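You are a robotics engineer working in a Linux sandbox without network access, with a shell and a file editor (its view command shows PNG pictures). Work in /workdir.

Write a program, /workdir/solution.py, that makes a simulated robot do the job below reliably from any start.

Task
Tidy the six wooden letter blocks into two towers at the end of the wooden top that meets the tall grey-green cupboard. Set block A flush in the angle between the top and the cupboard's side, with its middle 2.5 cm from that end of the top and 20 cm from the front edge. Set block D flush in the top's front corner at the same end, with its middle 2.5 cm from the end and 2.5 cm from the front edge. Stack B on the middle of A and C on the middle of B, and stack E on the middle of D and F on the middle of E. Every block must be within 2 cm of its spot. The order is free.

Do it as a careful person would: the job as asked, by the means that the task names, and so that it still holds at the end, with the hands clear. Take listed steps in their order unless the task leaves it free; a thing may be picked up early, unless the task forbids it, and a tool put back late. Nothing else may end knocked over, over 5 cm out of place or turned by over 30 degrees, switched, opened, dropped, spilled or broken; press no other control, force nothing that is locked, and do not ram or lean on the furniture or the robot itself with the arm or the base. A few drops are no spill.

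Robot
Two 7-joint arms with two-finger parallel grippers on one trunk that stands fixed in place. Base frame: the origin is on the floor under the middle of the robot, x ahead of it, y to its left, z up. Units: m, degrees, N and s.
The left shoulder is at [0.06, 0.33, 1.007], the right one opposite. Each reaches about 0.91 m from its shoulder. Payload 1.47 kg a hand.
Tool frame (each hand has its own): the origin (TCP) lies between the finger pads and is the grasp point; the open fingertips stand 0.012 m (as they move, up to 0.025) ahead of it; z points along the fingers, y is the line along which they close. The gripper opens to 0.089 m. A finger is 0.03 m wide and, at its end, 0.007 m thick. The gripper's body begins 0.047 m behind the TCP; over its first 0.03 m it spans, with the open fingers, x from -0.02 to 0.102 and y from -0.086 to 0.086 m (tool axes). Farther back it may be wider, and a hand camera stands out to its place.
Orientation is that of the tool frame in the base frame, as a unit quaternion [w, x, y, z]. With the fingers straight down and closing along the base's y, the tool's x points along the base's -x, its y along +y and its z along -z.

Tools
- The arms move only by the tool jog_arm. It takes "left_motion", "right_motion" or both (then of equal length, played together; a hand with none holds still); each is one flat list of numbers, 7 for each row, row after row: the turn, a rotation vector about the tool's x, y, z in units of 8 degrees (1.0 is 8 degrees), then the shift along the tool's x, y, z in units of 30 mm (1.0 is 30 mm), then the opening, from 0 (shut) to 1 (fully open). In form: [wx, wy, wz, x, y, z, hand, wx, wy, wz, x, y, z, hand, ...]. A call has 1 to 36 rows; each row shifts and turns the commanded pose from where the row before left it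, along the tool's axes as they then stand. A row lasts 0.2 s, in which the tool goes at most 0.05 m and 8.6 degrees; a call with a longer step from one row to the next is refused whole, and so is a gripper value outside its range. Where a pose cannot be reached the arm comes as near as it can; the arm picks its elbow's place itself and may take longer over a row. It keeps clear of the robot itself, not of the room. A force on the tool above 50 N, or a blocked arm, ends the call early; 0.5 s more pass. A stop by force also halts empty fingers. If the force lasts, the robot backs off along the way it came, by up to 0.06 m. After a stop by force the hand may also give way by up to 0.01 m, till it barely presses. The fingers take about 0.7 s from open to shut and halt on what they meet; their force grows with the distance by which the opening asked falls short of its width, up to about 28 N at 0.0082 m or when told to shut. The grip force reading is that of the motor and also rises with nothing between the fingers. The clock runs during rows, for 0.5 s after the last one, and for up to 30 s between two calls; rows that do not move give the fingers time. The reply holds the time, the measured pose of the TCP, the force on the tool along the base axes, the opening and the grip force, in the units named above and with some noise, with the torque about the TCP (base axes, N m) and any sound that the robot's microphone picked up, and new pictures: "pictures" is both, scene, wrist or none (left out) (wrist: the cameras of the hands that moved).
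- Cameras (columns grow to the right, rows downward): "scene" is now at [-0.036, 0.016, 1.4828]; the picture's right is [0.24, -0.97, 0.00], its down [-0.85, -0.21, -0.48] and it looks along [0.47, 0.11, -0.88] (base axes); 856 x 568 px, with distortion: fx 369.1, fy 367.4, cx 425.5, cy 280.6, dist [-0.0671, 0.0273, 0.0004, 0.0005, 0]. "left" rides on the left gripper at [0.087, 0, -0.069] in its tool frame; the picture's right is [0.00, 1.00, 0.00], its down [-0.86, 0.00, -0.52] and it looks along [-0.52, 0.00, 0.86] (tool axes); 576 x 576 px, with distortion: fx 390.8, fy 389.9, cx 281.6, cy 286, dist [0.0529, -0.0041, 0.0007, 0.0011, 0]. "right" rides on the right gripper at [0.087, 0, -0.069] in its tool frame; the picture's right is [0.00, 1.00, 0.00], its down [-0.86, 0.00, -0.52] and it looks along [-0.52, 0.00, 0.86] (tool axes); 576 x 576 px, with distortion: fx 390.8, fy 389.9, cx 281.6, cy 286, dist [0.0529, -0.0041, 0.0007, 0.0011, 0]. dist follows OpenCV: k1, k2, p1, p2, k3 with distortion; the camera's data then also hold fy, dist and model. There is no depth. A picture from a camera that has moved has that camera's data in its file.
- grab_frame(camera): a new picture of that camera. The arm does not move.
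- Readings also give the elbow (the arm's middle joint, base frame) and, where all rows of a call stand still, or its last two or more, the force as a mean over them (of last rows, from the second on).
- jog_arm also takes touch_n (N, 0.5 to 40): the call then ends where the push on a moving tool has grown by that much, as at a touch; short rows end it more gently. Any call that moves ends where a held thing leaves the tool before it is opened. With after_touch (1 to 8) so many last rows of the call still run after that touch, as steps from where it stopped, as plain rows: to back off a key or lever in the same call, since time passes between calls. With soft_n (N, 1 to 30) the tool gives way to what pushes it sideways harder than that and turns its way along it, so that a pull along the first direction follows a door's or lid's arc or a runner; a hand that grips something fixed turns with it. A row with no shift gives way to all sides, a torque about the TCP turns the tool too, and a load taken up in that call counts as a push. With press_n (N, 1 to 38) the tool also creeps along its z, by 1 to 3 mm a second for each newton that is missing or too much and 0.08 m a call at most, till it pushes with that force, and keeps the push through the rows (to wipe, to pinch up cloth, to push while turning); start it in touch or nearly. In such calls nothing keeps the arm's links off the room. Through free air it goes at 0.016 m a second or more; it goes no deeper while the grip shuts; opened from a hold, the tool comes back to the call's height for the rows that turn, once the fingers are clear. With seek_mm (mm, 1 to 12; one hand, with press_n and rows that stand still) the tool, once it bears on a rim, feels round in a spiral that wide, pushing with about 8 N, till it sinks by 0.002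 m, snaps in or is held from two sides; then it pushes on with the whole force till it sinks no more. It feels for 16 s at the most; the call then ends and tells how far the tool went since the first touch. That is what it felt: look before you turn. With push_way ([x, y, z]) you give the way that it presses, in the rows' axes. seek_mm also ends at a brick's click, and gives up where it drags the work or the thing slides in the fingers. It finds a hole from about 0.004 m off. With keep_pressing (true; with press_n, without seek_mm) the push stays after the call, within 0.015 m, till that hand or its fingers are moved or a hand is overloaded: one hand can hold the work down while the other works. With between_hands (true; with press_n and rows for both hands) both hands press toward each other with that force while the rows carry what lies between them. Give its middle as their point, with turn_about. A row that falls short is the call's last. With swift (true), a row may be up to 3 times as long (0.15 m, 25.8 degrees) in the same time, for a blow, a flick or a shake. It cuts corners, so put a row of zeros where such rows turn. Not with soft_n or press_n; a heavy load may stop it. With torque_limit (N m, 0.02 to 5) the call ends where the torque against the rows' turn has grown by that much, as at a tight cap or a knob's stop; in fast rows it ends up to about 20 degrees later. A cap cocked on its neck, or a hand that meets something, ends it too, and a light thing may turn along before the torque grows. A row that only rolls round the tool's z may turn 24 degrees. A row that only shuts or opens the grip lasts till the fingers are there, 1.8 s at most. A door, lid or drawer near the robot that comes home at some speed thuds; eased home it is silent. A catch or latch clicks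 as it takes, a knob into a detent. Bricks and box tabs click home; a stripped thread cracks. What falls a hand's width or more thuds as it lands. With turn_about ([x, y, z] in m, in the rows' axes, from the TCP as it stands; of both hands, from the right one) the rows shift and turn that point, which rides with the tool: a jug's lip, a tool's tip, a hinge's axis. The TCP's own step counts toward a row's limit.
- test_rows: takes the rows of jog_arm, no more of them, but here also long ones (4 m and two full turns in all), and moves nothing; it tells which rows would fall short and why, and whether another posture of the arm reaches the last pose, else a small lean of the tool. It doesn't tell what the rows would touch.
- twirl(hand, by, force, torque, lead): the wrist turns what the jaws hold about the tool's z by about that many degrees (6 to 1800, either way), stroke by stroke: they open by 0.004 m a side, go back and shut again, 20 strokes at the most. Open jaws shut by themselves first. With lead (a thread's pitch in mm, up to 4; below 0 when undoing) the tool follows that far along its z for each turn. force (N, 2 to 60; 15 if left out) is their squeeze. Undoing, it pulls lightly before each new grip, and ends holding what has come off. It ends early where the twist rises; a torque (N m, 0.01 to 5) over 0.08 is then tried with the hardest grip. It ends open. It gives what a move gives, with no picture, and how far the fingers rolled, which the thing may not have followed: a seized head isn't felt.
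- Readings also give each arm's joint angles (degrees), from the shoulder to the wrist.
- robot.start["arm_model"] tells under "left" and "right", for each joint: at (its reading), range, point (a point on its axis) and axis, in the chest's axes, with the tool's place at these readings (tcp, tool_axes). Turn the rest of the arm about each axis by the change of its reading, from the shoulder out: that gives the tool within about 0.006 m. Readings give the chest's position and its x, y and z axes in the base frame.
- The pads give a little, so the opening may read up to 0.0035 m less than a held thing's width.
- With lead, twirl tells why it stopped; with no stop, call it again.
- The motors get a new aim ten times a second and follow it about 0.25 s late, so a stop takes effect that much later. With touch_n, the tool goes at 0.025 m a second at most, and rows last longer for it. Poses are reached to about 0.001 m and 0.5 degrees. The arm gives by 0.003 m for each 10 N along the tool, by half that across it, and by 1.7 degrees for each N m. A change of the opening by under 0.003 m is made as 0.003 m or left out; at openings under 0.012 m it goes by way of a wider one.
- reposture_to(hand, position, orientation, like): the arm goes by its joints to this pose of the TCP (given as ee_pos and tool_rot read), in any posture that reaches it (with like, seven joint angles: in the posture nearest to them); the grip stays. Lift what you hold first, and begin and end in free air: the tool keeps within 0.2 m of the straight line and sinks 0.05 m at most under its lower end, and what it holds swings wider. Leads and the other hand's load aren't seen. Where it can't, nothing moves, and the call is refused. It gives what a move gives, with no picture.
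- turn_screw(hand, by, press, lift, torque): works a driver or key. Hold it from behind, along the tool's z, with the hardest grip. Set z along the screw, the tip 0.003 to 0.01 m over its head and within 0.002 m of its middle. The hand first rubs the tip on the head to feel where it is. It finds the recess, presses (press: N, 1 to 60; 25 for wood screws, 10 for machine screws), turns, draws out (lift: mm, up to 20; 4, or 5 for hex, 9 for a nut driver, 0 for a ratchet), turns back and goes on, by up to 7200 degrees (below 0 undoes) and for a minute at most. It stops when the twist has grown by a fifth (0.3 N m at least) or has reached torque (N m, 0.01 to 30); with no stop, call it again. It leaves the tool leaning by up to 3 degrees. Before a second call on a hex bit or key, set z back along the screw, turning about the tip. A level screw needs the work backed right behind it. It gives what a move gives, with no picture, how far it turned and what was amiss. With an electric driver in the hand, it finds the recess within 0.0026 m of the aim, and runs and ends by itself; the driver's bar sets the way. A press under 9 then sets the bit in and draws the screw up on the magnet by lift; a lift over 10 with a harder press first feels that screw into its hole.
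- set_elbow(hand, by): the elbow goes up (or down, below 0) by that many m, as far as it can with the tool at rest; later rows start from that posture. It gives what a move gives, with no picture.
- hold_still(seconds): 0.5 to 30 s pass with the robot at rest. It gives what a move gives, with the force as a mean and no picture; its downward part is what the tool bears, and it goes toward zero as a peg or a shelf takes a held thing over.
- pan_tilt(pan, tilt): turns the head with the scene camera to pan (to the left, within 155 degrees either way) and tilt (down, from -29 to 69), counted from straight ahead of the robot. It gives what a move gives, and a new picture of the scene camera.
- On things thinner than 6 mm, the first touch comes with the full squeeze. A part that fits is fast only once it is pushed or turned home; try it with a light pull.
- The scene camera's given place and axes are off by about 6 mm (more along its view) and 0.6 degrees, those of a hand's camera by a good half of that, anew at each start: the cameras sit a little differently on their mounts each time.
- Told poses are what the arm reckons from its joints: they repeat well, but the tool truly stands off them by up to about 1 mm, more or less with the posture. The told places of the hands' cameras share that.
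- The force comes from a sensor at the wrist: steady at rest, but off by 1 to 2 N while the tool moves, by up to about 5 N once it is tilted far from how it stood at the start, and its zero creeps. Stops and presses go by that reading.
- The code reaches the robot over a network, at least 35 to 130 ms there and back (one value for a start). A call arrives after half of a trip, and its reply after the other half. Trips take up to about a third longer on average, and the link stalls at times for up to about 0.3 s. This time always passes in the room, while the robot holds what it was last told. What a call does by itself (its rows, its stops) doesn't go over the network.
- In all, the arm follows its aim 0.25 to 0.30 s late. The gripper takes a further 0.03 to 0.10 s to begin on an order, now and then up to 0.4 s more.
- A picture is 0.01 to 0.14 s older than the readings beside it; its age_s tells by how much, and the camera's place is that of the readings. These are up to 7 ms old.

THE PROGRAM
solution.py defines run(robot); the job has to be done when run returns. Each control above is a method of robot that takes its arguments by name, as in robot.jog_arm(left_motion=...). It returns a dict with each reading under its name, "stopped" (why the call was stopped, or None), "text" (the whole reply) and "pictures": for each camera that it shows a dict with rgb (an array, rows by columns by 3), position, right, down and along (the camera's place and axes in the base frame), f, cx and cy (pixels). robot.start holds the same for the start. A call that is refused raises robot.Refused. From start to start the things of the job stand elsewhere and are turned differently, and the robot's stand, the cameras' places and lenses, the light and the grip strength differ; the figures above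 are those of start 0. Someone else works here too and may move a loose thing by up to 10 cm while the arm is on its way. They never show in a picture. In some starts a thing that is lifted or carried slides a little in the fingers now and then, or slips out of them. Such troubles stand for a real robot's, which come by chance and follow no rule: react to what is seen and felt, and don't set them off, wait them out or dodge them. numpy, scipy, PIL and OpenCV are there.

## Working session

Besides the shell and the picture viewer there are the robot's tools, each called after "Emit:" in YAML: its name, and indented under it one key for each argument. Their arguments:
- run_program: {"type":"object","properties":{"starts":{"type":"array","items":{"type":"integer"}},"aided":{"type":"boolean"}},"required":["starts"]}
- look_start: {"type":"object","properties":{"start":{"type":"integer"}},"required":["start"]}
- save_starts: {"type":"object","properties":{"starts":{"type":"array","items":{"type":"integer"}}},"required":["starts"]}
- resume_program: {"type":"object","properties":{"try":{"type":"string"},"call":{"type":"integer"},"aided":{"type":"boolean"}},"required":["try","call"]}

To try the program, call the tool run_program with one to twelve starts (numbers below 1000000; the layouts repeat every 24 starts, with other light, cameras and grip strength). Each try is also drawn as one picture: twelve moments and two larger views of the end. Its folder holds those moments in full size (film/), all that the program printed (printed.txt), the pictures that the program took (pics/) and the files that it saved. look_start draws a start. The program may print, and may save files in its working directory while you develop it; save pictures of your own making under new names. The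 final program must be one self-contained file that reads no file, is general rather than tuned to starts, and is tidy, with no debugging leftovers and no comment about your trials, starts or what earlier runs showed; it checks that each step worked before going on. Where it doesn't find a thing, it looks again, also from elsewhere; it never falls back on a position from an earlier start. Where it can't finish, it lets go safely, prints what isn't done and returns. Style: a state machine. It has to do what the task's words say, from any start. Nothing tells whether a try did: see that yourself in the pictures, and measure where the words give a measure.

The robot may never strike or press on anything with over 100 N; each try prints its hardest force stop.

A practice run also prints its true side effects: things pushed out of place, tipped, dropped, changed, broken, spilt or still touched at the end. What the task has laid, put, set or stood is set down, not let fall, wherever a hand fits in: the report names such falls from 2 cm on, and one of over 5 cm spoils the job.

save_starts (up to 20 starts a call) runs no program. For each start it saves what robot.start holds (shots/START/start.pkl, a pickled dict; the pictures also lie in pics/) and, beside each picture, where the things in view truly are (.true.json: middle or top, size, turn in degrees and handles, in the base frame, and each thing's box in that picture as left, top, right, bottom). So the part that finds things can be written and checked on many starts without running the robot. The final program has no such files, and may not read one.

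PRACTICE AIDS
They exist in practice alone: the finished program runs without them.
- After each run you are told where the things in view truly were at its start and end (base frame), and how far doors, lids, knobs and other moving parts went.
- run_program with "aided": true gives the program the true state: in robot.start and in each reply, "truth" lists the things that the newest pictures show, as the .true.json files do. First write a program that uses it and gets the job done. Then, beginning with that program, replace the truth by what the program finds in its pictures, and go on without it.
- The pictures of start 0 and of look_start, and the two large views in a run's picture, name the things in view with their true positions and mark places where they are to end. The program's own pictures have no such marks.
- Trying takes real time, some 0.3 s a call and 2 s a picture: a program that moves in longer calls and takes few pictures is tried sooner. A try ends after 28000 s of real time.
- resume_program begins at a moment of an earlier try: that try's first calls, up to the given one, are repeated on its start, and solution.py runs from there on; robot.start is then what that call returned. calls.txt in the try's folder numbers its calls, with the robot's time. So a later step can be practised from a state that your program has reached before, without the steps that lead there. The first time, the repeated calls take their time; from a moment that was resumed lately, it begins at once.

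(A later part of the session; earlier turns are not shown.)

```bash
cd /workdir && cat dev/lg.py dev/trace.py dev/wrap.py dev/x_resume.py dev/mkres.py; ls runs | grep -E "start(3|27|51|75|53331|17|19|23)$"; for r in runs/*; do n=${r##*start}; n=${n%%_*}; [ "$((n % 24))" = 3 ] && echo $r $(ls $r); done 2>/dev/null
```

```text
import sys,pickle; sys.path.insert(0,'/workdir/dev')
from sol import *; from mont import mont
np.set_printoptions(precision=4, suppress=True, linewidth=200)
def load(run,rgb=True):
    log=pickle.load(open(f'/workdir/runs/{run}/log.pkl','rb'))
    for x in log:
        for p in (x[2].get('pictures') or {}).values():
            if rgb and isinstance(p['rgb'],str): p['rgb']=cv2.imread(f'/workdir/runs/{run}/'+p['rgb'])
    return log
def pics(log,states=None):
    last=log[0][2]
    for i,(n,k,r,t) in enumerate(log):
        if 'left_ee_pos' in r: last=r
        if n=='grab_frame' and (states is None or t['state'] in states):
            c=k['camera']; yield i,t,View(c,r['pictures'][c],t['mounts'][c]),r,last
def truth(r): return [x for x in r.get('truth',[]) if x['name']=='letter block']
def bgr(v): return v.rgb[...,::-1].astype(np.uint8).copy()
def survey_of(run):
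    log=load(run); M={h:np.zeros(6) for h in (*HANDS,'scene')}
    V=[View(v.camera,v.picture,M[v.camera]) for i,t,v,r,_ in pics(log,('survey',))]
    over=[v for i,t,v,r,_ in pics(log,('find_top',)) if v.camera=='scene'][-1]
    c,y,f=next(t['room'] for i,t,*_ in pics(log,('survey',))); room=Room(c,y); room.cupboard_front=f
    rec=[(v,s) for v in V for s in find_panels(v,c[2]+.04,room.to_base([.17,.3,0]),.33)]
    h,e=calibrate(rec,{k:M[k] for k in HANDS},c[2]); room.corner[2]=h
    B={}
    for v,s in rec:
        a=read_panel(v,h+.04,v.lift(s.pixel[None],h+.04)[0,:2])
        if a and a.clear: B[a.letter]=a.block
    return over,V,room,B
def held_truth(log):
    """for pictures with a block in hand: true offset in the tool (mm) minus nominal, and tilt"""
    for i,t,v,r,last in pics(log,('grasp','set_down')):
        m=t['move']; h=m[1]
        if not .035<last[h+'_grip_width']<.044: continue
        w,*q=last[h+'_tool_rot']; R=Rotation.from_quat([*q,w]).as_matrix(); p=np.array(last[h+'_ee_pos'])
        T=truth(r)
        if not T: continue
        x=min(T,key=lambda x:length(np.array(x['centre'])-p))
        if length(np.array(x['centre'])-p)>.04: continue
        yield i,t,v,R,p,x,((np.array(x['centre'])-p)@R-m[3])*1000
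def job_at(run,call):
    """arms, room, blocks, tag as they stood at that call"""
    log=load(run,False); t=log[call][3]; st=log[0][2]
    arms=[Arm(h,st) for h in HANDS]; last=[x[2] for x in log[:call+1] if 'left_ee_pos' in x[2]][-1]
    for a in arms: a.read(last)
    room=Room(*t['room'][:2]); room.cupboard_front=t['room'][2]; room.gaps=pickle.load(open(f'/workdir/runs/{run}/gaps.pkl','rb'))
    return arms,room,{k:Block(*v) for k,v in t['blocks'].items()},t

# ---- practice-only trace
def _trace():
    def wrapstate(name):
        f = getattr(Job, name)
        def g(self):
            LOG.tag = lambda: dict(state=name, move=self.move and (self.move.letter, self.move.arm.hand, self.move.grip.lean, self.move.grip.offset.copy(), self.move.source.centre.copy(), self.move.source.yaw, self.move.target.centre.copy(), self.move.target.yaw),
                                   blocks={k: (b.centre.copy(), b.yaw) for k, b in self.blocks.items()}, mounts={k: v.copy() for k, v in self.body.mounts.items()},
                                   room=self.room and (self.room.corner.copy(), self.room.yaw, self.room.cupboard_front))
            nxt = f(self)
            m = self.move
            if name == 'choose' and nxt is State.APPROACH:
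                print('%d %s:%s l%d%s h%d>%d %s' % (LOG.n, m.letter, m.arm.hand[0], round(m.grip.lean / DEG), 'TIP' if m.grip is not m.release else 'k%d' % round(m.grip.askew / DEG) if m.grip.askew else '', round(wrap(m.source.yaw) / DEG), round(wrap(m.target.yaw) / DEG), '' if self.room.to_top(m.target.centre)[1] < .06 else m.target.centre.round(3)))
            elif name == 'inspect':
                print(LOG.n, 'inspect', {k: round(wrap(v) / DEG) for k, v in self.lying.items()}, len(self.mirages))
            elif name == 'survey' and self.room:
                pickle.dump(self.room.gaps, open('gaps.pkl', 'wb'))
                print('room', self.room.corner, round(self.room.yaw / DEG, 2), round(self.room.cupboard_front, 3), ''.join(sorted(self.blocks)))
            elif (name, nxt.name) not in (('find_top', 'SURVEY'), ('approach', 'GRASP'), ('grasp', 'CARRY'), ('carry', 'SET_DOWN'), ('set_down', 'CHECK'), ('check', 'CHOOSE'), ('choose', 'REVIEW'), ('review', 'FINISH'), ('finish', 'END')):
                print('%d %s>%s' % (LOG.n, name, nxt.name))
            if name == 'put_away':
                LOG.aways = LOG.__dict__.get('aways', 0) + 1
                if LOG.aways > 3: return State.END
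            return nxt
        setattr(Job, name, g)
    for s in State:
        if hasattr(Job, s.name.lower()): wrapstate(s.name.lower())
_trace()

# ---- practice-only logging wrapper
import pickle, re, time
np.set_printoptions(precision=4, suppress=True, linewidth=200)
class Logged:
    def __init__(s, robot):
        s.r = robot; s.start = robot.start; s.Refused = robot.Refused; s.log = [('start', {}, robot.start, None)]; s.tag = None; s.n = 0
    def __getattr__(s, name):
        def call(**kw):
            try: r = getattr(s.r, name)(**kw); s.n += 1
            except s.Refused as e: print('   REFUSED', name, str(e)[:150]); raise
            if name == 'reposture_to': h = kw['hand']; print('   [%d untwist %s %s>%s %.0fs]' % (s.n, h[0], [round(x) for x in s.log[-1][2][h + '_joint angles'][:3]], [round(x) for x in r[h + '_joint angles'][:3]], r['clock'] - s.log[-1][2]['clock']))
            s.log.append((name, kw, r, s.tag() if s.tag else None))
            extra = [l for l in r['text'].split('\n') if l and not re.match(r'(clock|left_|right_|chest|head pan|(left|right) joints allow|taken|truth|picture)', l)]
            extra = [e for e in extra if not (e.startswith('stopped') and 'as much as was asked' in e)]
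            if extra and name not in ('grab_frame', 'set_elbow'): print('   [%d %s t=%s]' % (s.n, name, r.get('clock')), ' | '.join(e[:110] for e in extra if not (e.startswith('stopped') and 'as much as was asked' in e)))
            return r
        return call
_run = run
def run(robot):
    global LOG
    LOG = Logged(robot)
    try: _run(LOG)
    finally:
        for i, (_, _, r, _) in enumerate(LOG.log):
            for c, p in (r.get('pictures') or {}).items():
                if isinstance(p['rgb'], np.ndarray): cv2.imwrite('f%03d_%s.png' % (i, c), p['rgb'], [cv2.IMWRITE_PNG_COMPRESSION, 1]); p['rgb'] = 'f%03d_%s.png' % (i, c)
        pickle.dump(LOG.log, open('log.pkl', 'wb')); print('cpu', round(time.process_time()))

import base64, zlib, pickle
_st, _t, _g = pickle.loads(zlib.decompress(base64.b64decode("eJztnQl8FdXZ/9miQEGpRRRLBIGELHeZ7YLQ0gStBjFIURGqIrJFoMgSoSCoxabULeIClIZKLUZF3voGrK3EpSZClUpLEbFSKC4Yl/JCAQH5uyH/35kzZ84yZwaMG7bD8/nozfzmnPPMmZl7vvc525wWC/ed0sT9d/2CvMrjr5k2ecqUsWMWXFDZYtrYmdMWDHujWZMmoydOHv2jPl2MlNF64tiyaSPGjh0xZfI1fbpcZqRsO+MkoPS0TCvRxUyZpjOcnjRt8uSJI8onT3NPM8g5BjkB/0nio2F6p80oH3/NtBFlk8tHj5XOxH+kM6ZNLp86PeyUq8rHTxkxY/yYaeNcL888s7dw3MvbSJn04ITJ4ydN6zJy0lUTx5JrSDpOqhecMp2UTf6X6gk3jV7uMYMcOrOne8i2U7284sZOHDV5BnXFca/eNjO9ycXZhoPrKh9/1Ti5knpZjpubaZnueaaT6cXOC68n9/roSZG1JJ4SVk30HE09CYJQUfSoUlOZXqkzSQ31Tlnkf2eSKjKNDKmdZM+UmejS23I/mw4u2a8Goa7ONGmdnmma5BKt3r17D289etzYa6Z1QVWNnzZ+8iS1FoyeZ7JTRs50vbiM1Y1hOPTiEriJ7G+/4hJKRsOHtx43duSYLlNGTkp0mTZ+Iqlv12n7zJQzfEFllvuQLyhp4v2r/IbwqC8YviCvpOjvM8w7nm1xY0lRw+uvvnjz36aUFL374rvLP3rn6rGVbaVH3j2dZcQ/FO31PtT9YNRApPx4bGU79R0ISco+jK38ZuCdOGKSE5V3ZEFJ0WOrc+csOe9CUaLFlxQ9XkX+LfYKEh8Bt6D6c3/o6iX1CXpiSd0H3ofiS3f9Ff/Wl9Rtst1/JcVDHiwj/0qKr3zM/TC2UniDaK0+eFNhszbnPVFS9FKv399n33NiSdGBVxYdLJzwr7GVbcQ3iZ69+e9lG/rt+1ZJXZ3z8tKRb/6/kqJ9Fz8/d+/k8WMrT5DfpyPdBKFKA+/YEav0pOA7d8Q07dR3ULgP7dTXULgRJwVfRres4tK3aeXW215111uPevV+aZknnep9KB6a6x0ZeYub7djKbwgvKK3ch35zZ/L1tt8uqfvH6Hf7dbmsHrfir+TT5ahc+TUNrdxvbx3c8W/H4zbzd5ac62bPar6oT883dnY6O8nrhsh17GjwDkXfybHwTn61afX4l342rZ6xlS2njB89bXo5XCJtXdY1o8dOGut+bOlfV2WHSdOvnnJtasToyeVjU1dPnzht/Mjy8pHXLqhsM6J87OjJk66ZVj599LQF8/GN4Z65oPL4SWPoKfMXnN9k7oKzm45acNOCCxfknd/0/OZzF4yzKrPGTLt2yliSpFnZmQtuuZmqzSubfnfBBRdcMOAw/rn/Ob/JtAWjbjn71GnnLjh43Iib60ZaQ4yC5RVFfx1+/p+P7/t+0QLIlVnuXVswzhznkNLG9RTL+h5SH/7d7H0rf/Bk0UOZ9d+5YOOeOlZfbuoWYybPmBSR+N3RpLCGujsumtZ90eGVdb3PKSn/4MQddbTokRMnT7oqIvWsBxJnd9r5r6LNJ+3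rt6HsD0V/bGif/fxbDTR107IFJcXX/8i9FZXNRs/EX7N+6XqGv67FX1Ppg4lKIn9dfx79q8UYvGKaMrNomXlZz95hzkg+Ulfd7fGPbzrwq6IkPHijZ5+ij5e/++LAUcVF0uVnXT15zNiJCyqPKx85ZvxIfMgaedXYEdfgZfvVAw0X/b+/balsXn7VqAWVJ5ShNRnhPh+pKbjk6aza5YclvCZ+9Xb2sn/1f7Ho5Ut2pZ/sUVf3w5+f+fKzV+8/yltIb/xF3q3bW0T/tuuO6hbe86cuK8vH7SxKT6pu+lTWhUXW2zU5b1a8XnR0t5Cd7RVZ5OXmFj1uWEnxzInuV7x3A6d6X1HeDXzdu53uDZx5hfv6HfEGjnv0/675w8m/LWr17V9fkf+XKXVrn6i9/bi95/r+H+UN/A1tUseVeTfPrWPv5rUgbc5R37tmhTd12PK3DUXOnFXFP32joeiSE5K/W7Jn31HeO/r8nebfO+8yju7evff41lsPjd1ZxOrgnvvIU320946dffdfftK/7vqBdV5ux/69q6Ku4N61de8duV301k2vbDWy/OoRNCVu4Dj3LjYbOc1jkUu3l9S0nw0Wqd7cuu+U+8Ei+HvW9v5oAXfj/yU1JXV/X33H5XnvrQGLLMMp1ZsFFskqR3M6lrVP9WNpHZQUex/cdqd+uNfcFA+fIxzVn9uSnVv2myOeO7SenVscdS68nEJafr8VrakdvHPu6bXA0dPJp85yM3kk+cZx5Su7/OmekqKN/+z6wltXnlVS9GLhhHcAVVR+8MI/frfnNx3AGP7b4v/OLyna1GTcP297eCqVX+z0cEszd0dJ0Rud970579bykqKXHyxNV8wecFTy32fNnNh1XGuBn1+YPP77V52ZjYtsMXLmeJ8Ugm193V7hIurerngzp+Ztq6TobdfbLOUan7v+kokHOp+BD+csXVdfcVJJ3Z6mfe6uzrqIpn4nu33DU5suQ+ouf8LX/sUldbNdaBnhZd5xbOGmNSNxXru/5F/x62+jSn/859/3HtbOS/3tqdPnnfELpO7Wu37nvz8sqRt4fV3/n/zlbgVivKMipRx3zcTxYygP3UL/ja1sPm30lAVK7bz2nTGXdnq4pOhJ8r+W5tjKVi7TiixV57PURcsLjCHWSL9kWgXsKP/JIXrpAxg7yut37PRx48h7toYSpvc01tsGecGmgjDZU8sJk71xQ/PokwfCdA+NHffssf1mjfub+k7VRb9TIfKN97w+/eChriV1Wy++8n/GrH4fL9cfrvm/R69aSuWHfv7DAQf2/gNUPXz0zWMXrMB7Qqmfyi99y71XJXXPbvnJqMdqri8p+seKQW1/NrDpUcmbX3RfNfweIvexTwEyn3Xinb94sgqXtzn0dSqSXqed7EHf/q3iC+5/6BmFy5+75sbN/zxwc0ndRvIyTfplSdFuvA2jBm6i8pvkC+VXD5YU/Yu2wHhuWy5uNj3nXOrgvxbdPggPdEnRm3i6W720sKRo2dhDt259/D0v9dQ2v1u44w2c9+tddY9cNrSk6DThOa4rYA/qaeyD/6COe114j8a9QWvjhet+9odtzwm18czaax/8wzdOHDvuTfXN4ZVRIJQYqCK/6CM6NH36dPqzYtrIaWPRzF0zdmT56HELKltcPfnHYyE0PWuBRyLj0lBHj5w4shw/CsZ9R/5ZMK4o+KPg7JY3ff+dAacOfbtowc9xVjgCNFH+3dfh1d0dOy9wASI81dyLVx+uLHq7aPa4U7o3XL6y7pML17e6/x873VQT2jVt0mTCt/Cfs1u+vzH13dWlh4/kxLaz//bQd+a/XfT9Sxr+dsnJz9ed6/Q//cIu/w5kd8/FK4bevfITmt001NgoEoKhP86anhtRQObEf3y7yWtvFL3X8XjbsP9QFObvmx/MeffODh/QAn6+oLLp9yMynT3txlvzKt8omjd429PvnfpcaKYrn0s6tySFTM+JyPS7l/zc+sOst4v6794wvc/h34dm+pvdJfMXD25W72d6dkSm3/x2113tbnuj6J9XZj39TvfrQ28XPL12ZlfB036f4qaFPwM1Vz/8wGGW6fTK466ePH3SNPeuTTgBpwSLOI4WYXR7bfbMnJ9cWnfXhvevO66gfVHTa65d/4PaqUWn9f7Fz/edem3dw0Vnjrj5Z/2L7i45e7TRb/wRgJvlur2g9U9G3j2jqPr+xx5q+8KlRTc8lDbuu2t83YDeP+q84ZSzixoK/uf0K16cXXTFM90P/bLrWC9X+ts/PFf1RTrSP5IrfmiUT558dUQl33lnj/a9Eq8XLb3q+kOHbv5r3aVv3HH4r06wkm/88YN9+j51eZ1bydItvevGbflv1dHav2nB9GBR3zn/svNPuIl+q1jR3yq3nPXd85s1mZuZlZmSuSo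zIvPDzEWZQZnSzIDMeZ5Ny4zH8UsyF2RKMv0yfTN9Mmf6NgbnX5A5B0d7ZsxMIpOf6eHbEKQtwvEUPp+Ryc6cljk1c4pnJZnv4Pwemc449q3MCZlvZFplWnrWBym64+yTcDQr0zRzyPnIt1SmK1KckDkuc9j5wDngvOvscXZ71h1K20zzzEc4vtvZ4bztvOk0eHYa0jTPfIDz/w9HX3O2OVudLZ6dhNw+grLD2e7809nsbHI2+vYNlHMAabbj/JecDc5fnXXO855lIb/dyO2fUP6Gv59z/uSs8axp5gDyew25bYDyrPOMU+c87dkhlPU2PNiE3J6D8rTzlPOkZx/het5EWRtRzp+Q5innCedxz0hpDfB3I3Jcg1RP4litZ9R7vca9D2qi96qmei/6oveemt57anoPqW3WekiNlxbUVjo1zv+6VoPPv5e0W52bnZtcuxmfb3fudqqc3zjL3bNGOyN9G+1c5Ux0rnFmOz9z7nB+5fR1vuP0ce07+NzPKXEGOkOcEc4E58fOqc7JTnvXTsbnTs4ZTp5j4MxznQudN+3X7Fdde81+095lv283d9o4HZyuTtqpshfY811bYFfZ99k19h/tDTjrY7uNM8geYPd3bYA9yB5mj7Gn2TfZS+zH7Bft4+ym9mGLWFN8PtHuZCfsYvsSe6o9z37aqrUec63Wetpaa71kvWV9YH0TZwywf2xNsSa5NsX6sTXHut261/q9td7aYbW001a+1cO1fCtt9bb6W5firFusZchjh9lgbnetwdxhHjCbWx2sJM4os262HjB/bd7j2q/NB8yVZr35krnLPB75DLBGmZeZw1y7zBxlTjJvMOebD5vPI48TrDPMjuYprnU0zzCT5vfMi3FGpVmD9NuNLcZm17YY243dRhOcZZmDzeko5X7jHqPKtXuM+41HjD8Z24z3jY5IP8Ycb1xpXOHalcZ4Y4ZxG85YbbxptEb+ppFn5LiWZ5hGsTHEmGzMQ/otSP1h+p306669k/4w3dboavRFHhXGcmOtUZWem77BtbnpqvQTOKMd0g8zZsGDfulEOse1RLpfenT67vT6dCuog5D3/tQrqZddeyW1P3VKuj/SEzXPOM94JLU4Nd+1xalHcEZLTz0O6nWpManhro1JXZe6T1DbGkNSfVMZ1/qmhgjq3fCqbyonle1ajqCeAq+eSH+cZNYCOlUfgVf9cEX1SWbPJxuSbaCOgVevpBIoc2GS2ZJkrauek7oNueakp6ZnJZlVeGo2UtaixAnpqUlmVH0e5Q6EP00ljagLUe7HyXNQ4oep0Y3UckLLI7Wv95PWv+76WP3rFFb/nZLUcpNnocwVbp6s/msS1GoTmxOtkqUotR6ps1PtYaUJakMTM3HGe4k0UtcnqbavkFpWIj8xCupOqBXImWjTC6nNK9xamI+0tYnDiSHwi2g5hdSKoWYh56rE9kRveE3KbF1ILQdp9xWWJubBpzSuqQV8Ddf6BjSe5/CAVuP5koN62VSwqWBPgah1cq+B1Eu/gn4FIwpWFYjaQuRIrqEhvyG/OdQ9BaLW3tXW5K+B2g85R2n02msTufAyqJE625w4y6sxWcsgx1a4Dw2exn15qLAYOfbG/aVKe/8aiuHJKOQ4JLnV1+i1Fxc+gxyrkGMFapJp83BvHkKaTKICNVmKe97e14BIiWLccV7H9Dh7lthztATPO3/DM6l0Mp3snRziPV/yN0MtrrQevpF7WZGSv1HOgQ3Ep9tS9Xg75G+iUZmh4LyzQWJOJp0pAI3l+DYYTEcILR+8lQ2uOhmUxqwY5xdkuuDoNzNtMsdnWmSagdKomUh7Go63xOePnP8HdtoHNqHWNdMB5zcDNe1zdjn/ct4Czbzh2cngv09w9i4cfQ0Esdn5O7iEWisQ4D6c/5rzD+dFZz3Y4s/OWs8+gfKO8wrOWo+/Vrs0wuwA0rwCclgHpngK7f3vnd85j3i2C7m9BOUZEMrvnRXOb8EEzN5COeuR5gmc/7CzzLnfuc9Z6tlr8GAtcvs9lAfx9xKwArOtSLUa5axAmqXOPSCNX/i2GWU9jVS/RW5LoCx05oNFqP0d1/MUylqOcn6Fc+c7dzl3erbJLe0RaEtd7W4cu8Mz6r1e494HNdl7WVO9F33Re09N7z01vYfUVmg9pMZLC2rVXipamqxd58xyrnVtFj7PceY6t/naEOciUBqxi/D5h84VzljnajDdjWDDtJN0Eq4l8dl2znSKwH2Dncud8U4r5zgny7Xj8Lmtc5LTEUyXcHo533eetevtp12rt5+119tb7HfsD+zjnW85XZxrwXHlrk2zr7V/CmJbYq/AWa/ijJSdZ/dwLQ+fe9ln2xfZZfb19i/sR+0G61Vrm2uvWg3WLjBda/t0OwM2vNqusuZbd7k236qyqq2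V1jPWy9ZunJFn/wAc1t+1AdYPwHTjrFnWHdZy61lw4fFWU+uwSawpPp9knWHZOGuM9VPkUW8+bq5y7XEw3V/MreZuMwtnFFmjrGvNcnOKa+XmteZcc6G53FxtvoZ8ulkOWKvAtaTpmMWgtqvMOWDDevMt811jh/G2azuMd41DxolmLs640qxA+hXGMtAasWXGCuMpYwPOamZ2M/uDCicbZcZo18pAVtcbd7lktgPprUiu+3d6a3qTa1vT/wZddTJ6gdyud6nwBrDIaNcmgO3uBV81Rx6lbupT0k3TH6aINU2fku6DMx5E+s4uFdaCKxa7dh9o55VUu/QFoChKhWPwzXqO9A3bFCqlwuxUixRnMEITRKVk1wBiERmMq3ena/HNHySRepQ7Or0E3/4y21BCeyXVJz0uyWxqgNByk8zSaFlmCcS0P/VegtlhtLRErfVI65XU5gSz7Z5aiVYmg9bj5dT6BDOqMrapkDSivodWepzbFl+HPMO1XRHa4tDySO3r/aT1r7s+Vv9qvRCF1b/MdZT7WP2TNpy347S9XojjhEhJ28/bf8p9pZ5GmIFzA+W+Vh7JEtbgvLHVZxiiEUbhnMLZh/AvYRsdM5FnJEwjz5asiTxVH9CYL6ReVI3xFKmXDvkd8vvkL5W0XO/aq/Oq89bl9ZG0tHfts/NmQ+2AXKM0kdFUbbHAaEFtnsdo7FcD92UVchyKVKW+xq6hH7h2X+FMPDX814Z63ekk1xYXLMada407nw3qe09IRZ8JkQdn+b9eZiXF3welSfENX5jcLD3r8jcDfdMr8Wk/vgXkbxTxW+eclPxNRNgt32O3b2SOyzT3ya1phsTWTsm0zWSBxN4HPe31I2u7nWycf1zmY5fQ3gGvvQay2uZZW6Q9iOMN+Pyys9H5m/NX5y+eRfHZXudNZ4uzwXkORwmd8TjO/0LZjFxWO4+DHn4LViHt/W882wKl3nkMZz3o3AsKWARCWODZBqR5DHRTjeMLQQa3O7f69hxy+18oi8ETlc5NTgVa/TmePY1yHkSau3Hez5yfOLM9giBWCw/uRW6VUG7A39Oda5xyz37vproTuf0EyjXOFGcSeILaSpS1CB5UILfpUCY6E0AS1GpwPQtR1o1uqklQxjlXefYwrnEBtDnQypHPeBwr84x6r9e490FN9F7VVO9FX/TeU9N7T03vIbWbtB5S46UFNbk0WWP1HkxV5pwHijvXtRJ8Hgj2G+aMdJWrwHCdfevq5DqFjuX0AdMNAvUdtN+197j2rn3Q/sTOcto47XFeAahvuX2/fZ9r99vL7UfsP9p/BdPtxznfci63L7GHuHaJfbk9xp5qz7Hn46zVOONEu7Xd0rXW+HyqnQOm62+PABv+wl5jPW095drT1hprvbXV2mkdtjrYJqhvplVuTXGt3JoJYrvDWmo9Zm3AGa3tpNXDynGth5W0elnnWsOsSSRWB+prMLeB5YhtMxvAdIfMdjjrLOtK5LHYnG/e6dp8c7H5gPkH83lzO87oBOobbA4AixEbAKYbDiqrMO8BG24F9bU2m5lNXGuGz6eYeeb3zGHmDORRb/4JLPe4a08ZfzI2Gm8aHxmnmL3My0CFc4wZxnTXZhhzwF1LcdZmcNvpoMK+hgOiIuaAu0qNK92I21NI38yMitdFcV3L9H5QBbH9qZbpRPpykNvr6Y4uFS52fykTqwBd1OMMG+lp6owXvyG/yjP4HT3fjYFRKtzqfhPLv7hf9qiwEt/I46RvZqJSKiwFY8isQVRKdp2ShwOMQlRCdofRAshsQ9QW8KrW5R6RiTih3Zaal2BWhRZTJKYxqaEJZqPQItUmdnqkRZiQsQ2lmwo/9kSYMD/BTI5hyBpRhwrxpYER2pgIrX1oeaT29X7S+g9eH6lzWv9yvVCF1b8cryNcl06y+pe5jvrynlf/pO3n7T9r56km8xKLF9G7RliD8waLM1GNMArnFM4+5F4TttExE3kK<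 truncated 18679 characters >2ahe0xnIdjVHqNbZWoE4LJ76j0fS9sWXy+D5Jixp3rz0WW2z/wdY7oh82KyJe91IE1y2L6Gu9PiImNyyir9WM6GslI8HD+lpHu+OC9FxH/FkbwnXUI33cjXokj+xm8/ioR/IIIDbem3o0ROkposZawlqUI0YUiLG2Vhw5xNocHlUKaiwaVarRaGSM8omqZYQeLuK96AsnOnlcEzFGbbL3LB3V1PmLtLwja7r2lmribgdrhOsjmi7HNfmU6XRaQz5p99X6Z6tkEMJU71s/b/U1Sq3PKCP86SodLKIoz/gkhr+1kUgacxwaoWWUOJWo6Y4ejRaV51ClL1SMf87TRD5Z/HOzJvLJ4p/RHCnSoRz/lOlQNvL2hfX3y++yfIXyby2Z+eR3Un2WHhKifDLziaPyVOZT+mEl5pOjfDLzKfE66buccZ1+jVYaAdRpw+V+WElrLNcJ3ge0ML4kFrom2hKyZ6nexyNp4TNCO8fMF9t/nVHi04+vo8Sn74elxKeP11Hi03MdJT59XyslPn1MjhKfvq/1Bpf49H2txJ/akL7W69yxRoT4dP2pxFZouc6bdSHN2GPrMzCfdHzGfJJHAHnrM3g+yW0INR4dmle4GL/lxYgCjyoFNTEapWo0ikX5RNVy3CuiXEO8F33hRCePVyfGqU1eX4KmY1owHnI0mi6OwjRde0tXx9DlSOqFXINOq87b6s+YVK9gXR6hSPW+dfBWzQin1oZ8HlEUV/IgtqpAH4mkMcfpEVqO0v8oarqjR6NF5TldGeMmxj/3FQYjnyz+yX9ZqJbl/yIJ2lCFDuX4p0yHZAVlZowP9eM4w/v08xPvaWLhzGZq3mVmuveOGbnf4uxV0fqJ/bDdZCPPlz7KR+auhvfDdoiI13UIJcXovlZpdKCiNZ7rQnZMWELn0YZp4TlGa1HzKWPmi+2/zdiMCt28CTbyTje+jvXQ6vphWSRPF69jo+t0XPdvj/h0MbkHPeLTxeTY6DpdXyvxZ2BIXytdm58QX7DPjnpEiU/lOuoRjeSpbQFfn5/P2GPrMzCf5JHd1HhbKMYGqPE2dFOgDRGjSqomRqNUjUWxqNey1uCtC0ZoZq+w0hcxkejEeYjEOLXJ60uwdFQLtoCfVdPFUZp77bCuvR3hMV1Q2+iuW7FUqX9qPXuwNTeCV56bx54CeUUOuqqunhYoD0Zp/SI08e6pmu7o0WhRefZT5i6I8c9NBcHIJ4t/8l8Wqu0pkOlQjn/KdJgvxRVlOpwp8aBMh3KfOd1RQ8989LtBz3z5bvxWf6eiflvQp0XPfHQmr5756POl7gpBjT6XesIJX7GfauExuXBCk3agCGjhsbUvguvCU0XPsT3C/NtwLbbY/gONz5QNrg3LZ1QE503wkXe68XWshzbYD/tvP5IXjNdV+aPrglx3Qfrl0Jjcy/7oumBMjo+uC/a1Uo/O0va1Uo9YJE/PdZT4ZK5jPtFInswHvE0TZ+xR423hCGlkNzGxFVVWQOgmtkKqJkejZE2OYsmauGY+X/2UmrxmPl9fgq21Kq+wWi6lk9f/Etu4z6oF+8fWeSu66tpUwnvkGoJaeXe2OljwCj7pzlp2eWUNuj4ab/WDPKgnAho71Gtsr4NwrVqZLyBquqNHo0Xl2UGZkyrGP9doYr4s/nkkjuR0KMc/ZToslvvDFTrkNDhU6XUeJX1PkHeW9kJT5hO/J/hvPsZ8/Htiq//dELySVf4aycGa4yvvBZmPr9ASfD75TN4g8+l3haDGVrML7fsMiXeFreVPLHQnrCXS3AhNnuHMFx2TazS7hbdyjdVii+0/0MTdJtS9AsSZsuqasuKMCnXehDjyTh1f96DQQ6v2w3KuC8brmqYr/NF1KteRcXz1ITE54k9FSExOHF2n9tmJI+jUvj6+nyYlPh3XsUieyAe8TaORPJErxHZknTBjj5jYiqorIMjtr6zJ9CFrahRL1MQ184mJvuiJjlpwhVVuErUpLdln14LjnoSVZ7WxEt16FmSNsNn+mmjqFQzqGk60n3SX45AyD+pilGVe7FCv8f0MwjRqek139Gi0qDz57lWqkWsIki7jXZkO5finTIdLQ+ORhA45De5R6LC1xH/BaCH/nqBvLWVA9XtCnrErf0/MU2bsit8TIwp0M3apsd8WuloVV95TmU9coUV9dqWZvMp3uXZPK1XTtAFHXKOuEdpR5KlvkaLibtFaeCsXpcUW23+ZybuIyePy5N0m5D0G5FWJ5bVo5RkV8pplE6SRd/L4unZpcTas3A9bL3CdGq8bjnKmhsTkSISRj66TY3K57kolM/UxOWl0ndzXx3zSzcpjPvFIno7rWCSPc4XYGqr9OnI7Ko/DlltfWVOjUaKmUouoBVsh7oue6P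wdwzVkJqbTtxJfhCat6Ko888EVXX3LZkQXpMiaLmJURq6BQV31ERu+8/un06hOd5HSa+VaWqCa7ujRaFF5UvbXkT7d50F91hjvys+nzIMqHXIaJLQk0uFwif9UHlwlxAPV+KD4PSH2FwfnNPF+XfV7Qu7Xlb8nmiv9uuL3BIs16yi6Z0gMmpiyGrFkjV1D+DP0fYa3HhFao/OMLbbYvlCbpczEEPtv+yq7iMl7hcm7TYjj8qqUVYnFlRzstLx6nTjj72WkEUfeiePrKpCbOBtW7IfNpGqlWRPi73CymoO4Hr74fU38qRVG14kxOepRVmKPJianjq4Tv7t5b1VwVp4YrVNn5YntnzrWWm5HZU1ufWVNbdHFXp8gtQnptK0NI59wJeJ3f3Zj4wVfRJwhbL0H189uwh6G2UFNf/3ertsBjRwPI2FhR+5PlSdLq4sCRd+hI2lReYaRPt9VXCZH/kSKf4k0SH6hiH8vkvhP5UEWFezjzuaR44Osl3hEwSplNOEqaaShOH5QjeuLKwWpv//EuTnqmIyGfJH55O8JdRSq+D2hH60gkXn03dV9m+uPfr202GKL7Qs1GuUTR+zxHZZolE/cZVTcA5ZE+cSZGHzFVhrlE9fD5/23NMonrm7Lx9vQKJ+4eh2fKUijfOLIOz6inEb5xNmwvB92nEuD4qwJ/juczqHdWqiLyVGP+AqoYkyO+RRY8yqbrD/PbG8gXsd7uYKz8sR4iDrGWYnISb+gldZX/nUdaNEFVdfucy3seQlrbT6L9kW1K6GqflfqQK2EaZpjoS1xNmnBw/M7QgveWK3xNXak8o7IkYHIr/K3GB1UebDMjwfm5qnxwVy/f5iMkRP7ixn3kdkkIwrk2SX9pO8JcbaxOl6DM9+mQFxfZD51rK3MfPKYDJX51PETCvMpsfTPmfliiy222GA8ymenm6Yp8bFdNnmUL7iTPY/yBXc85VG+4EpZPMoXXCmLR/mCK2XxKF9wpSwe5QuulJXrR/mCK2WR3lt1PXz2Dczn0Ab2Ccrm82SDayPwXqegxkf6BNdGEPt9AlwnRQH01OG3B2F3OqpFP3qLSt9Y7cu38Hr4tNfAaz4kjct8oV6EpmuML1+Npl6D9Dz6vOvzIIsKkt5iNT7IeonJ6MHgyMdcfzZJcCZMn5B+X8J9/HtCnIurrq/C5+ySX43yXFvOfHQkhzqHiuWzqEeZMtZWZD75l5zMfPKvNS3zeVrMfLHFFttnMXk/s5elPdY/TFcJUT557095HT15PXx5T1l5pazF0t5j8qoJpI82bD38rdJaxvIMukphVJ66jpvceyuPriG9t1tD1sOnPUCanShh8hxamcLkebKyJo/KC++/bSzzfQ5MdySLyr+x2pdvMfN9fpruGkKYz+M+LfOxYzrmY8d0zMeO6ZiPcV+Q+YLrM+b7a38H1/Hha0TuDcz35swX3OdWnscuc50630ms4QDzCXUbM19sscX2WcwxjjOeSE/VRPlqU++ABRM4GozytU9NwPn3pQZqonxTk8H1kTnzVQT2tuDMl51S9x7j39L1SBO2Hv5U5Ba2Hj7ZK4yPypPXcVN7b0Xmoz1Amh3Gs3n/rW4FVM0cWl/TzJP1taPtvw3E8mLm+yqvL2a+ryXzBdfUy/f3dAmu6yiu/a2u/8OYT2BBDfMJLOjVUWDOuVB/UXOTYuaLLbbYPouRPc0eTU8A232oRPlqU2H7oBEbjfMXp85JfZysD+x6uSt1Hc6oTY7TrId/HShxYch6+O2h6PaNdfc/Ctnbgq65slm7RwWx9Shnn2YtY2KkzOmFwTXviNFSGwJroxBj5ep2ouQlBzWxbFVT2r/QcXlfAtdFWVTZjdWOJWvMNcTMp7myryfz8eNB5uPHdcy3X7M2EGM+3U6wQpwvMFtIYj6lbmPmiy222D6L/Scw35CY+b4siyq7sdqxZI25hpj5NFf2VTCfzsS5uTHzxRZbbP/t9nVhvsoI5jucCGc+sq5zGPOR9VrDmW+Vu3ZyzHySRZXdWO1YssZcQ8x8miv74phPv6MJ+ywTH9sHgxofzRfcX09lPnE9lpj5Yosttv8UO5aYryEZznylEcxH1nUOYz66rrOe+eh6rXrmY2XomI+t16pnPtbGxMx3lNqxZI25hpj5NFf2+TMf5zOV+cT3Wozw7fX2VGHsRr9J6KhfQmnimiv5/hyw4DyNHIUFxfVYYuaLLbbYvk72ZTPfkAjmq41gPrLKXxjzkVX+wpiPruusZz62XquO+VifkI75qiO4TowPBJmPtzEx8x2T1phriJlPc2WNZT6+RrNq/N2RiU+ecc++E4YLuyaL4zX4rjokFWe3h9zo33CBBfk7nyOs9MRSMY0zX3Bubsx8scUW27FmXwTzvRLBfH0jmI/M/w1jPjL/N4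z56PxfPfPR+b965mPrteqYj6/XGmQ+3ieki+WFc528h2uA+dQ1WLkaM9+xfH0x82mu7MjMp9+Njn0OEh9/d/jb7Ufk/HeH9+kuEinMNd6nG9xtmUX/FolU510P/V5RUnlaQ/7SkFSM+YRUQh3FzBdbbLF9FZYTwXxPRDBfIoL57otgvuwI5iP5hDEfySeM+Wg+euZja+vrmI/lo2M+nk+Q+cR8VK6T8wl8l2vXWSWmWXdP/CxrX51F+dFY7ViyxlxDzHyaKwtnPuF3T4D5+PshvqdqbI0TX5Cn1kir6MkUJvbpqny2RuzTVWiLfXcEUzFNWMFT0Mg3iLDSk1RHPvNpyC5mvthii+2LstfTm9JVIcw3Nd0/3TKE+V7BudeFMN/AVN/U/qSe+eqTdHcOHfP1xvH3EiHzdnG8IoT5SJQv++vOfMF198TPsvbVWZQfjdWOJWvMNRyB+fAUfPp0jfXly9cimS8Qu5aOycQnk5H4nqpkxPp0dewm9ekq1BTGgsTWhUbkqCbE5EK0YB35e3Zo9sfZmKvuzMFNYL6AFjNfbLHF9llsdJpYH80uHLWpD1OEA+/T7MLRPrXY3XetjWYXjqnJFiDBWhwL7sKxPjE1SXbA3anZhSPfXb25JjFKswtH68KhIMFM4hnNLhxr8h8qnFdIWVDdhWN2Hpl9u7iguWYXjrLcBn/kj7oLB2e+4C4cIvMFx+xFMV+g/1a8E8cO1zXWovz/ulxbY64hvA1uvNZYX758TXcN2eEmkkzUGFa5V1cug8f4guxWHcKCxMJYkNj+EBbkmj7u1lhtY24YDTLm09d5zHyxxRbbZ7FdKWbqLhy1YD1qQwK7cDAjxKfuwjEVx2q9fdfUXTjWJ9LJXG/fNXUXjvxEVWKet++augtH60Iy+5buu6buwrEmf4+7+y0hPnUXjtl5nOvUXTjKcunsW9ZKyMzHZ2mou3B0zmb56L61JeY70pg98U58/Zkvttioic+yjvw8TWY++fkX+3XV90gZxyeVvSg0WkfH2uqpzntvtXQmaJpr/cyaRqW7c8TMF1tssX3+dp1PdhWpxRLx1aZa+NYmQHwLk8xU4iM9t9SCxLcefxML7rtGrNS14L5rxOa5+98G910jRmffBvddI0Zn3wb3XSMmcp06opzNvg0SX+dsYZZG4Bs9nPg6L1Fyku9EzHyx/afYF8x89F3WE5X/LmtYS3iXAz6H09lXoYWRacx8scUW22czkeoyqeGp+QLzca5bkqxNNiRF5uuUZJabPEthvpoEs1qF+NZ7XFfq9tTmK0YiecTUfl26cv4mL5qnEh83tV+XGJt9q/brEmOzb9V+XWIK10nGR6EHv2UjqE5t/1TtK38WYovtc7EvmPnou6xnPv9d1rybwrsc8DmsL/WzaGGxOjddKPH53yGfWou/Q2KLLbYjmUh1W5MtUn1TFT7zcarrnRySrEjWJ9v4zCdy3eZEq2SpwHyZBLPixKhElcR88wqZPQS6k5mPcd2mgj0FKvP1K2AWZL4OvgWZj63Br2M+vhqYbt0IKV4XHJMUznVf+T2NLbav1KKZzz/vWGK+z8RnjdAivyeitcblGVtsscUGk6N1K5L7k339WJ9IdYcTaej1fqyPU93QxEyc816CU5/MdZlEhcB8iwuYrSogPbbZAvNxiiO7pW+SuI9zXZ/8pQrzVedxU5mPrd1PV9OTrbx7ubCWnjqiXFpJL9y+8jsYW2zHmGVLn78WzPcF8VnjtMbaF5FnbLHF9h9larRuSfLj5HCP+eRo3XZQX4XfwytH60Yhh1Y+83Gq21NQXPgMqI/H+lSumyfE+tblMdubNzy/uUR9PF6XC7IbLjEfp7qeUGXmi1rZP8B5cgsUc15ssTXGsqXPMfN9Wi222GKL7QsyNrqOR+tWJLO9SJ8ardsOtdZjPjVaNxPMyMb1iVS3CtS3r3CUz3yc6ki8rh9S8x5elev6CcwnstuiHtV5YqyPR+s+6U5mZojMJ/bWqtzHI3mDusbMF1tsn5NlS5//s5kvtthii+1rZGzeRFaCR+savEgfH13HonWtkhXJFi7zqdG6DNLmesynRuseKiz2Z3OIVNcHqVdBZczHqY7E6/bmNeTzcX0q1/URmE9kt0+69+whMh9va8iuADLziVqA+XgdxcwXW2yfxrKlz6HvTsx8scUWW2xfrk0vpDavcCvYi0brapMZl/nYrIkRfrRuc2JIcqsb6RNH19Fo3czE4QRlPjVaV4ycazzmU6N1i4XeXZHq9vdYl7cmn/fucqoj8br9PToIzCdz3cZcifn4tWaru3jKWsx8scX2uVvMfLHFFltsx4zlFFIrBvVlJYYmahO5ySXJ7NR9YL6GfGrNQX17vGhdb28eB5szsc6P1g1NbPeYTxxdR6N1Wf6IPj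VaN0JgPjlaJzOfSHUB5mNXEzNfbLEdW3aUzKfOm42ZL7bYYovt8zfGVDmF0wv3FZYmahKdkguT7d31mXX9t2lvRB9jquo8Ql8kWlea2JwY5zIf+77e6Efr9hXO85hPHF1HyK1fwXSf+eRoXbXMfMxj0FnMfLHF9jWxo43zdQljvuAKeDHzxRZbbLE1zmLmY1rMfLHF9rlbxJsT3rMbM19sscUW2xdhMfMxLWa+2GL73C1mvthiiy22Y8Zi5mNazHyxxfa5W8x8scUWW2zHjC08vgn9t2DaglE3LUj9f73R9uI=")))
_init = Job.__init__
def _i(self, robot):
    now = robot.start; robot.start = _st; _init(self, robot)
    self.body.read(now); self.body.mounts.update(_t['mounts'])
    self.body.openings = {h: a.width for h, a in self.body.arms.items()}
    self.room = Room(*_t['room'][:2]); self.room.cupboard_front = _t['room'][2]; self.room.gaps = _g.astype(float)
    pickle.dump(self.room.gaps, open('gaps.pkl', 'wb'))
    self.blocks = {k: Block(*v) for k, v in _t['blocks'].items()}
    m = _t['move']; g = Grip(m[2], m[3]); self.busy = self.body.arms["right"]
    self.move = Move(m[0], self.busy, g, Block(m[4], m[5]), g, Block(m[6], m[7]))
    self.settled = set("AB"); self.tumbled = set("")
    if self.busy.holds_block: self.body.openings[m[1]] = 0.0
Job.__init__ = _i
Job.find_top = lambda self: State.CHOOSE
"""python3 mkres.py RUN CALL STATE [settled] [tumbled]: practice patch that picks a job up from a logged moment"""
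import sys,base64,zlib; sys.path.insert(0,'/workdir/dev')
from lg import *
run,call,state=sys.argv[1],int(sys.argv[2]),sys.argv[3]
log=load(run,False); t=log[call][3]; st=dict(log[0][2]); st.pop('truth',None)
blob=base64.b64encode(zlib.compress(pickle.dumps((st,t,pickle.load(open(f'/workdir/runs/{run}/gaps.pkl','rb')).astype(np.float16))))).decode()
open('/workdir/dev/x_resume.py','w').write(f'''
import base64, zlib, pickle
_st, _t, _g = pickle.loads(zlib.decompress(base64.b64decode("{blob}")))
_init = Job.__init__
def _i(self, robot):
    now = robot.start; robot.start = _st; _init(self, robot)
    self.body.read(now); self.body.mounts.update(_t['mounts'])
    self.body.openings = {{h: a.width for h, a in self.body.arms.items()}}
    self.room = Room(*_t['room'][:2]); self.room.cupboard_front = _t['room'][2]; self.room.gaps = _g.astype(float)
    pickle.dump(self.room.gaps, open('gaps.pkl', 'wb'))
    self.blocks = {{k: Block(*v) for k, v in _t['blocks'].items()}}
    m = _t['move']; g = Grip(m[2], m[3]); self.busy = self.body.arms[m[1]]
    self.move = Move(m[0], self.busy, g, Block(m[4], m[5]), g, Block(m[6], m[7]))
    self.settled = set("{sys.argv[4] if len(sys.argv)>4 else ''}"); self.tumbled = set("{sys.argv[5] if len(sys.argv)>5 else ''}")
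    if self.busy.holds_block: self.body.openings[m[1]] = 0.0
Job.__init__ = _i
Job.find_top = lambda self: State.{state}
''')
004_start3
005_start3
006_start3
008_start3
009_start3
010_start17
011_start17
012_start17
013_start17
013_start19
014_start17
014_start3
016_start23
018_start23
018_start27
022_start51
025_start75
029_start3
031_start53331
runs/004_start3 calls.txt film.png log.pkl printed.txt solution.py
runs/005_start3 calls.txt film.png printed.txt solution.py
runs/006_start3 calls.txt film.png log.pkl printed.txt solution.py
runs/008_start3 calls.txt film.png log.pkl printed.txt solution.py
runs/009_start3 calls.txt film.png printed.txt solution.py
runs/014_start3 calls.txt f000_left.png f000_right.png f000_scene.png f002_left.png f004_right.png f009_scene.png f010_scene.png f012_right.png f014_right.png f016_right.png f018_right.png f020_right.png f022_right.png f026_left.png f028_left.png f030_left.png f032_left.png f034_left.png f036_left.png f038_left.png f040_left.png f042_left.png f047_right.png f055_right.png f057_right.png f065_right.png f067_right.png f071_right.png f076_right.png f079_right.png f084_right.png f089_right.png f091_right.png f099_right.png f101_right.png f105_right.png f110_right.png f112_right.png f116_right.png f121_right.png f123_right.png f125_right.png film film.png gaps.pkl log.pkl pics printed.txt solution.py
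runs/018_start27 calls.txt f000_left.png f000_right.png f000_scene.png f002_left.png f004_right.png f009_scene.png f010_scene.png f012_right.png f014_right.png f016_right.png f018_right.png f020_right.png f022_right.png f026_left.png f028_left.png f030_left.png f032_left.png f034_left.png f036_left.png f038_left.png f040_left.png f048_left.png f052_right.png f060_right.png f062_right.png f070_right.png f072_right.png f076_right.png f081_right.png f084_right.png f089_right.png f094_right.png f096_right.png f104_right.png f106_right.png f110_right.png f115_right.png f118_right.png f122_right.png f127_right.png f129_right.png f131_right.png film film.png gaps.pkl log.pkl pics printed.txt solution.py
runs/022_start51 calls.txt f000_left.png f000_right.png f000_scene.png f002_left.png f004_right.png f009_scene.png f010_scene.png f012_right.png f014_right.png f016_right.png f018_right.png f020_right.png f022_right.png f026_left.png f028_left.png f030_left.png f032_left.png f034_left.png f036_left.png f038_left.png f040_left.png f048_left.png f053_right.png f061_right.png f063_right.png f071_right.png f073_right.png f077_right.png f082_right.png f084_right.png f090_right.png f092_right.png f094_right.png f096_right.png f098_right.png f101_right.png f105_right.png f110_right.png f112_right.png f118_right.png f122_left.png f124_left.png f126_left.png f128_left.png f130_left.png f138_left.png f141_left.png f147_left.png f149_left.png f151_left.png f153_left.png f155_left.png f157_left.png f159_left.png f161_left.png f163_left.png f169_left.png f177_left.png f179_left.png f181_left.png f183_left.png f185_left.png f187_left.png f189_left.png f191_left.png f193_left.png f199_left.png f207_left.png f209_left.png f211_left.png f213_left.png f215_left.png f217_left.png f221_left.png f226_left.png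 f228_left.png f232_left.png f237_left.png f239_left.png f241_left.png film film.png gaps.pkl log.pkl pics printed.txt solution.py
runs/025_start75 calls.txt f000_left.png f000_right.png f000_scene.png f002_left.png f004_right.png f009_scene.png f010_scene.png f012_right.png f014_right.png f016_right.png f018_right.png f020_right.png f022_right.png f026_left.png f028_left.png f030_left.png f032_left.png f034_left.png f036_left.png f038_left.png f043_left.png f051_left.png f056_right.png f064_right.png f066_right.png f074_right.png f079_right.png f083_right.png f088_right.png f090_right.png f098_right.png f100_right.png f104_right.png f109_right.png f111_right.png f119_right.png f121_right.png f125_right.png f130_right.png f135_right.png f139_right.png f144_right.png f146_right.png f148_right.png film film.png gaps.pkl log.pkl pics printed.txt solution.py
runs/027_start123 calls.txt film film.png pics printed.txt solution.py
runs/029_start3 calls.txt f000_left.png f000_right.png f000_scene.png f002_left.png f004_right.png f009_scene.png f010_scene.png f012_right.png f016_left.png f018_left.png f020_left.png f022_left.png f024_left.png f026_left.png f028_left.png f032_right.png f036_left.png f038_left.png f040_left.png f042_left.png f044_left.png f046_left.png f048_left.png f054_left.png f056_left.png f058_left.png f060_left.png f062_left.png f064_left.png f066_left.png f069_scene.png f070_scene.png f071_scene.png f072_scene.png f073_scene.png f074_scene.png f076_right.png f078_right.png f080_right.png f082_right.png f084_right.png f086_right.png f090_left.png f092_left.png f094_left.png f096_left.png f098_left.png f100_left.png f102_left.png f104_left.png f112_left.png f117_right.png f125_right.png f127_right.png f135_right.png f137_right.png f141_right.png f146_right.png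 f148_right.png f153_right.png f157_right.png f162_right.png f164_right.png f172_right.png f174_right.png f178_right.png f183_right.png f186_right.png f190_right.png f195_right.png f197_right.png f199_right.png film film.png gaps.pkl log.pkl pics printed.txt solution.py
runs/031_start53331 calls.txt film film.png pics printed.txt solution.py
```

```bash
cd /workdir && cut -c1-170 runs/031_start53331/calls.txt | head -120; ls shots | tr '\n' ' '; cat shots/3/pics/*scene.true.json | head -c 2500
```

```text
1 1.6 s jog_arm
2 1.6 s grab_frame
3 3.2 s jog_arm
4 3.3 s grab_frame
5 6.6 s jog_arm
6 8.0 s set_elbow
7 11.4 s jog_arm
8 12.7 s set_elbow
9 13.9 s pan_tilt
10 13.9 s grab_frame
11 19.4 s jog_arm
12 19.4 s grab_frame
13 24.7 s jog_arm
14 24.7 s grab_frame
15 28.1 s jog_arm
16 28.2 s grab_frame
17 33.4 s jog_arm
18 33.4 s grab_frame
19 38.2 s jog_arm
20 38.3 s grab_frame
21 40.5 s jog_arm
22 40.5 s grab_frame
23 49.7 s jog_arm
24 50.9 s set_elbow
25 55.7 s jog_arm
26 55.8 s grab_frame
27 60.6 s jog_arm
28 60.6 s grab_frame
29 64.0 s jog_arm
30 64.1 s grab_frame
31 68.9 s jog_arm
32 68.9 s grab_frame
33 73.6 s jog_arm
34 73.6 s grab_frame
35 75.2 s jog_arm
36 75.2 s grab_frame
37 77.2 s jog_arm
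38 77.3 s grab_frame
39 91.5 s jog_arm
40 91.6 s grab_frame
41 96.7 s jog_arm
42 98.2 s jog_arm
43 102.2 s jog_arm
44 104.5 s jog_arm
45 106.2 s jog_arm
46 107.6 s jog_arm
47 109.2 s jog_arm
48 109.2 s grab_frame
49 116.9 s jog_arm
50 118.0 s set_elbow
51 125.0 s jog_arm
52 125.0 s grab_frame
53 130.1 s jog_arm
54 131.6 s jog_arm
55 133.3 s jog_arm
56 134.8 s jog_arm
57 136.4 s jog_arm
58 136.5 s grab_frame
59 138.8 s jog_arm
60 138.9 s grab_frame
61 142.8 s jog_arm
62 142.9 s grab_frame
63 146.3 s jog_arm
64 146.3 s grab_frame
65 150.0 s jog_arm
66 150.1 s grab_frame
67 155.2 s jog_arm
68 155.2 s grab_frame
69 167.1 s jog_arm
70 172.3 s jog_arm
71 172.3 s grab_frame
72 177.2 s jog_arm
73 178.7 s jog_arm
74 181.5 s jog_arm
75 183.8 s jog_arm
76 185.8 s jog_arm
77 186.8 s jog_arm
78 188.5 s jog_arm
79 188.5 s grab_frame
80 195.7 s jog_arm
81 195.7 s grab_frame
82 200.7 s jog_arm
83 202.2 s jog_arm
84 204.5 s jog_arm
85 206.8 s jog_arm
86 208.9 s jog_arm
87 209.9 s jog_arm
88 211.4 s jog_arm
89 211.5 s grab_frame
90 220.8 s jog_arm
91 220.8 s grab_frame
92 225.8 s jog_arm
93 227.3 s jog_arm
94 231.0 s jog_arm
95 231.0 s grab_frame
96 233.6 s jog_arm
97 235.8 s jog_arm
98 237.1 s jog_arm
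99 238.9 s jog_arm
100 239.0 s grab_frame
101 276.6 s jog_arm
102 276.6 s grab_frame
103 281.7 s jog_arm
104 283.2 s jog_arm
105 286.7 s jog_arm
106 289.9 s jog_arm
107 291.9 s jog_arm
108 292.8 s jog_arm
109 294.4 s jog_arm
110 294.5 s grab_frame
111 329.3 s jog_arm
112 334.3 s jog_arm
113 334.3 s grab_frame
114 339.4 s jog_arm
115 340.8 s jog_arm
116 344.6 s jog_arm
117 344.7 s grab_frame
118 347.3 s jog_arm
119 349.5 s jog_arm
120 350.5 s jog_arm
0 1 10 11 12 13 14 15 16 17 18 19 2 20 21 22 23 3 4 5 6 7 8 9 {"time_s": 0.0, "things": [{"name": "letter block", "centre": [0.75, 0.179, 0.87], "size": [0.04, 0.04, 0.04], "yaw": 90.0, "tilt": 0, "foot_top_z": [0.85, 0.89], "box": [417, 269, 434, 293]}, {"name": "letter block", "centre": [0.75, -0.001, 0.87], "size": [0.04, 0.04, 0.04], "yaw": 90.0, "tilt": 0, "foot_top_z": [0.85, 0.89], "box": [491, 278, 511, 303]}, {"name": "letter block", "centre": [0.638, 0.012, 0.87], "size": [0.04, 0.04, 0.04], "yaw": 104.0, "tilt": 0, "foot_top_z": [0.85, 0.89], "box": [480, 311, 503, 337]}, {"name": "letter block", "centre": [0.63, 0.179, 0.87], "size": [0.04, 0.04, 0.04], "yaw": 90.0, "tilt": 0, "foot_top_z": [0.85, 0.89], "box": [415, 308, 424, 323]}, {"name": "letter block", "centre": [0.76, 0.089, 0.87], "size": [0.04, 0.04, 0.04], "yaw": 90.0, "tilt": 0, "foot_top_z": [0.85, 0.89], "box": [453, 271, 473, 296]}, {"name": "letter block", "centre": [0.632, 0.075, 0.87], "size": [0.04, 0.04, 0.04], "yaw": -165.0, "tilt": 0, "foot_top_z": [0.85, 0.89], "box": [450, 308, 472, 335]}, {"name": "used nappy", "centre": [0.66, 0.3, 0.877], "corners": [[0.623, 0.333, 0.884], [0.637, 0.257, 0.87], [0.696, 0.267, 0.884], [0.683, 0.344, 0.883]], "top_z": 0.904}]}
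```

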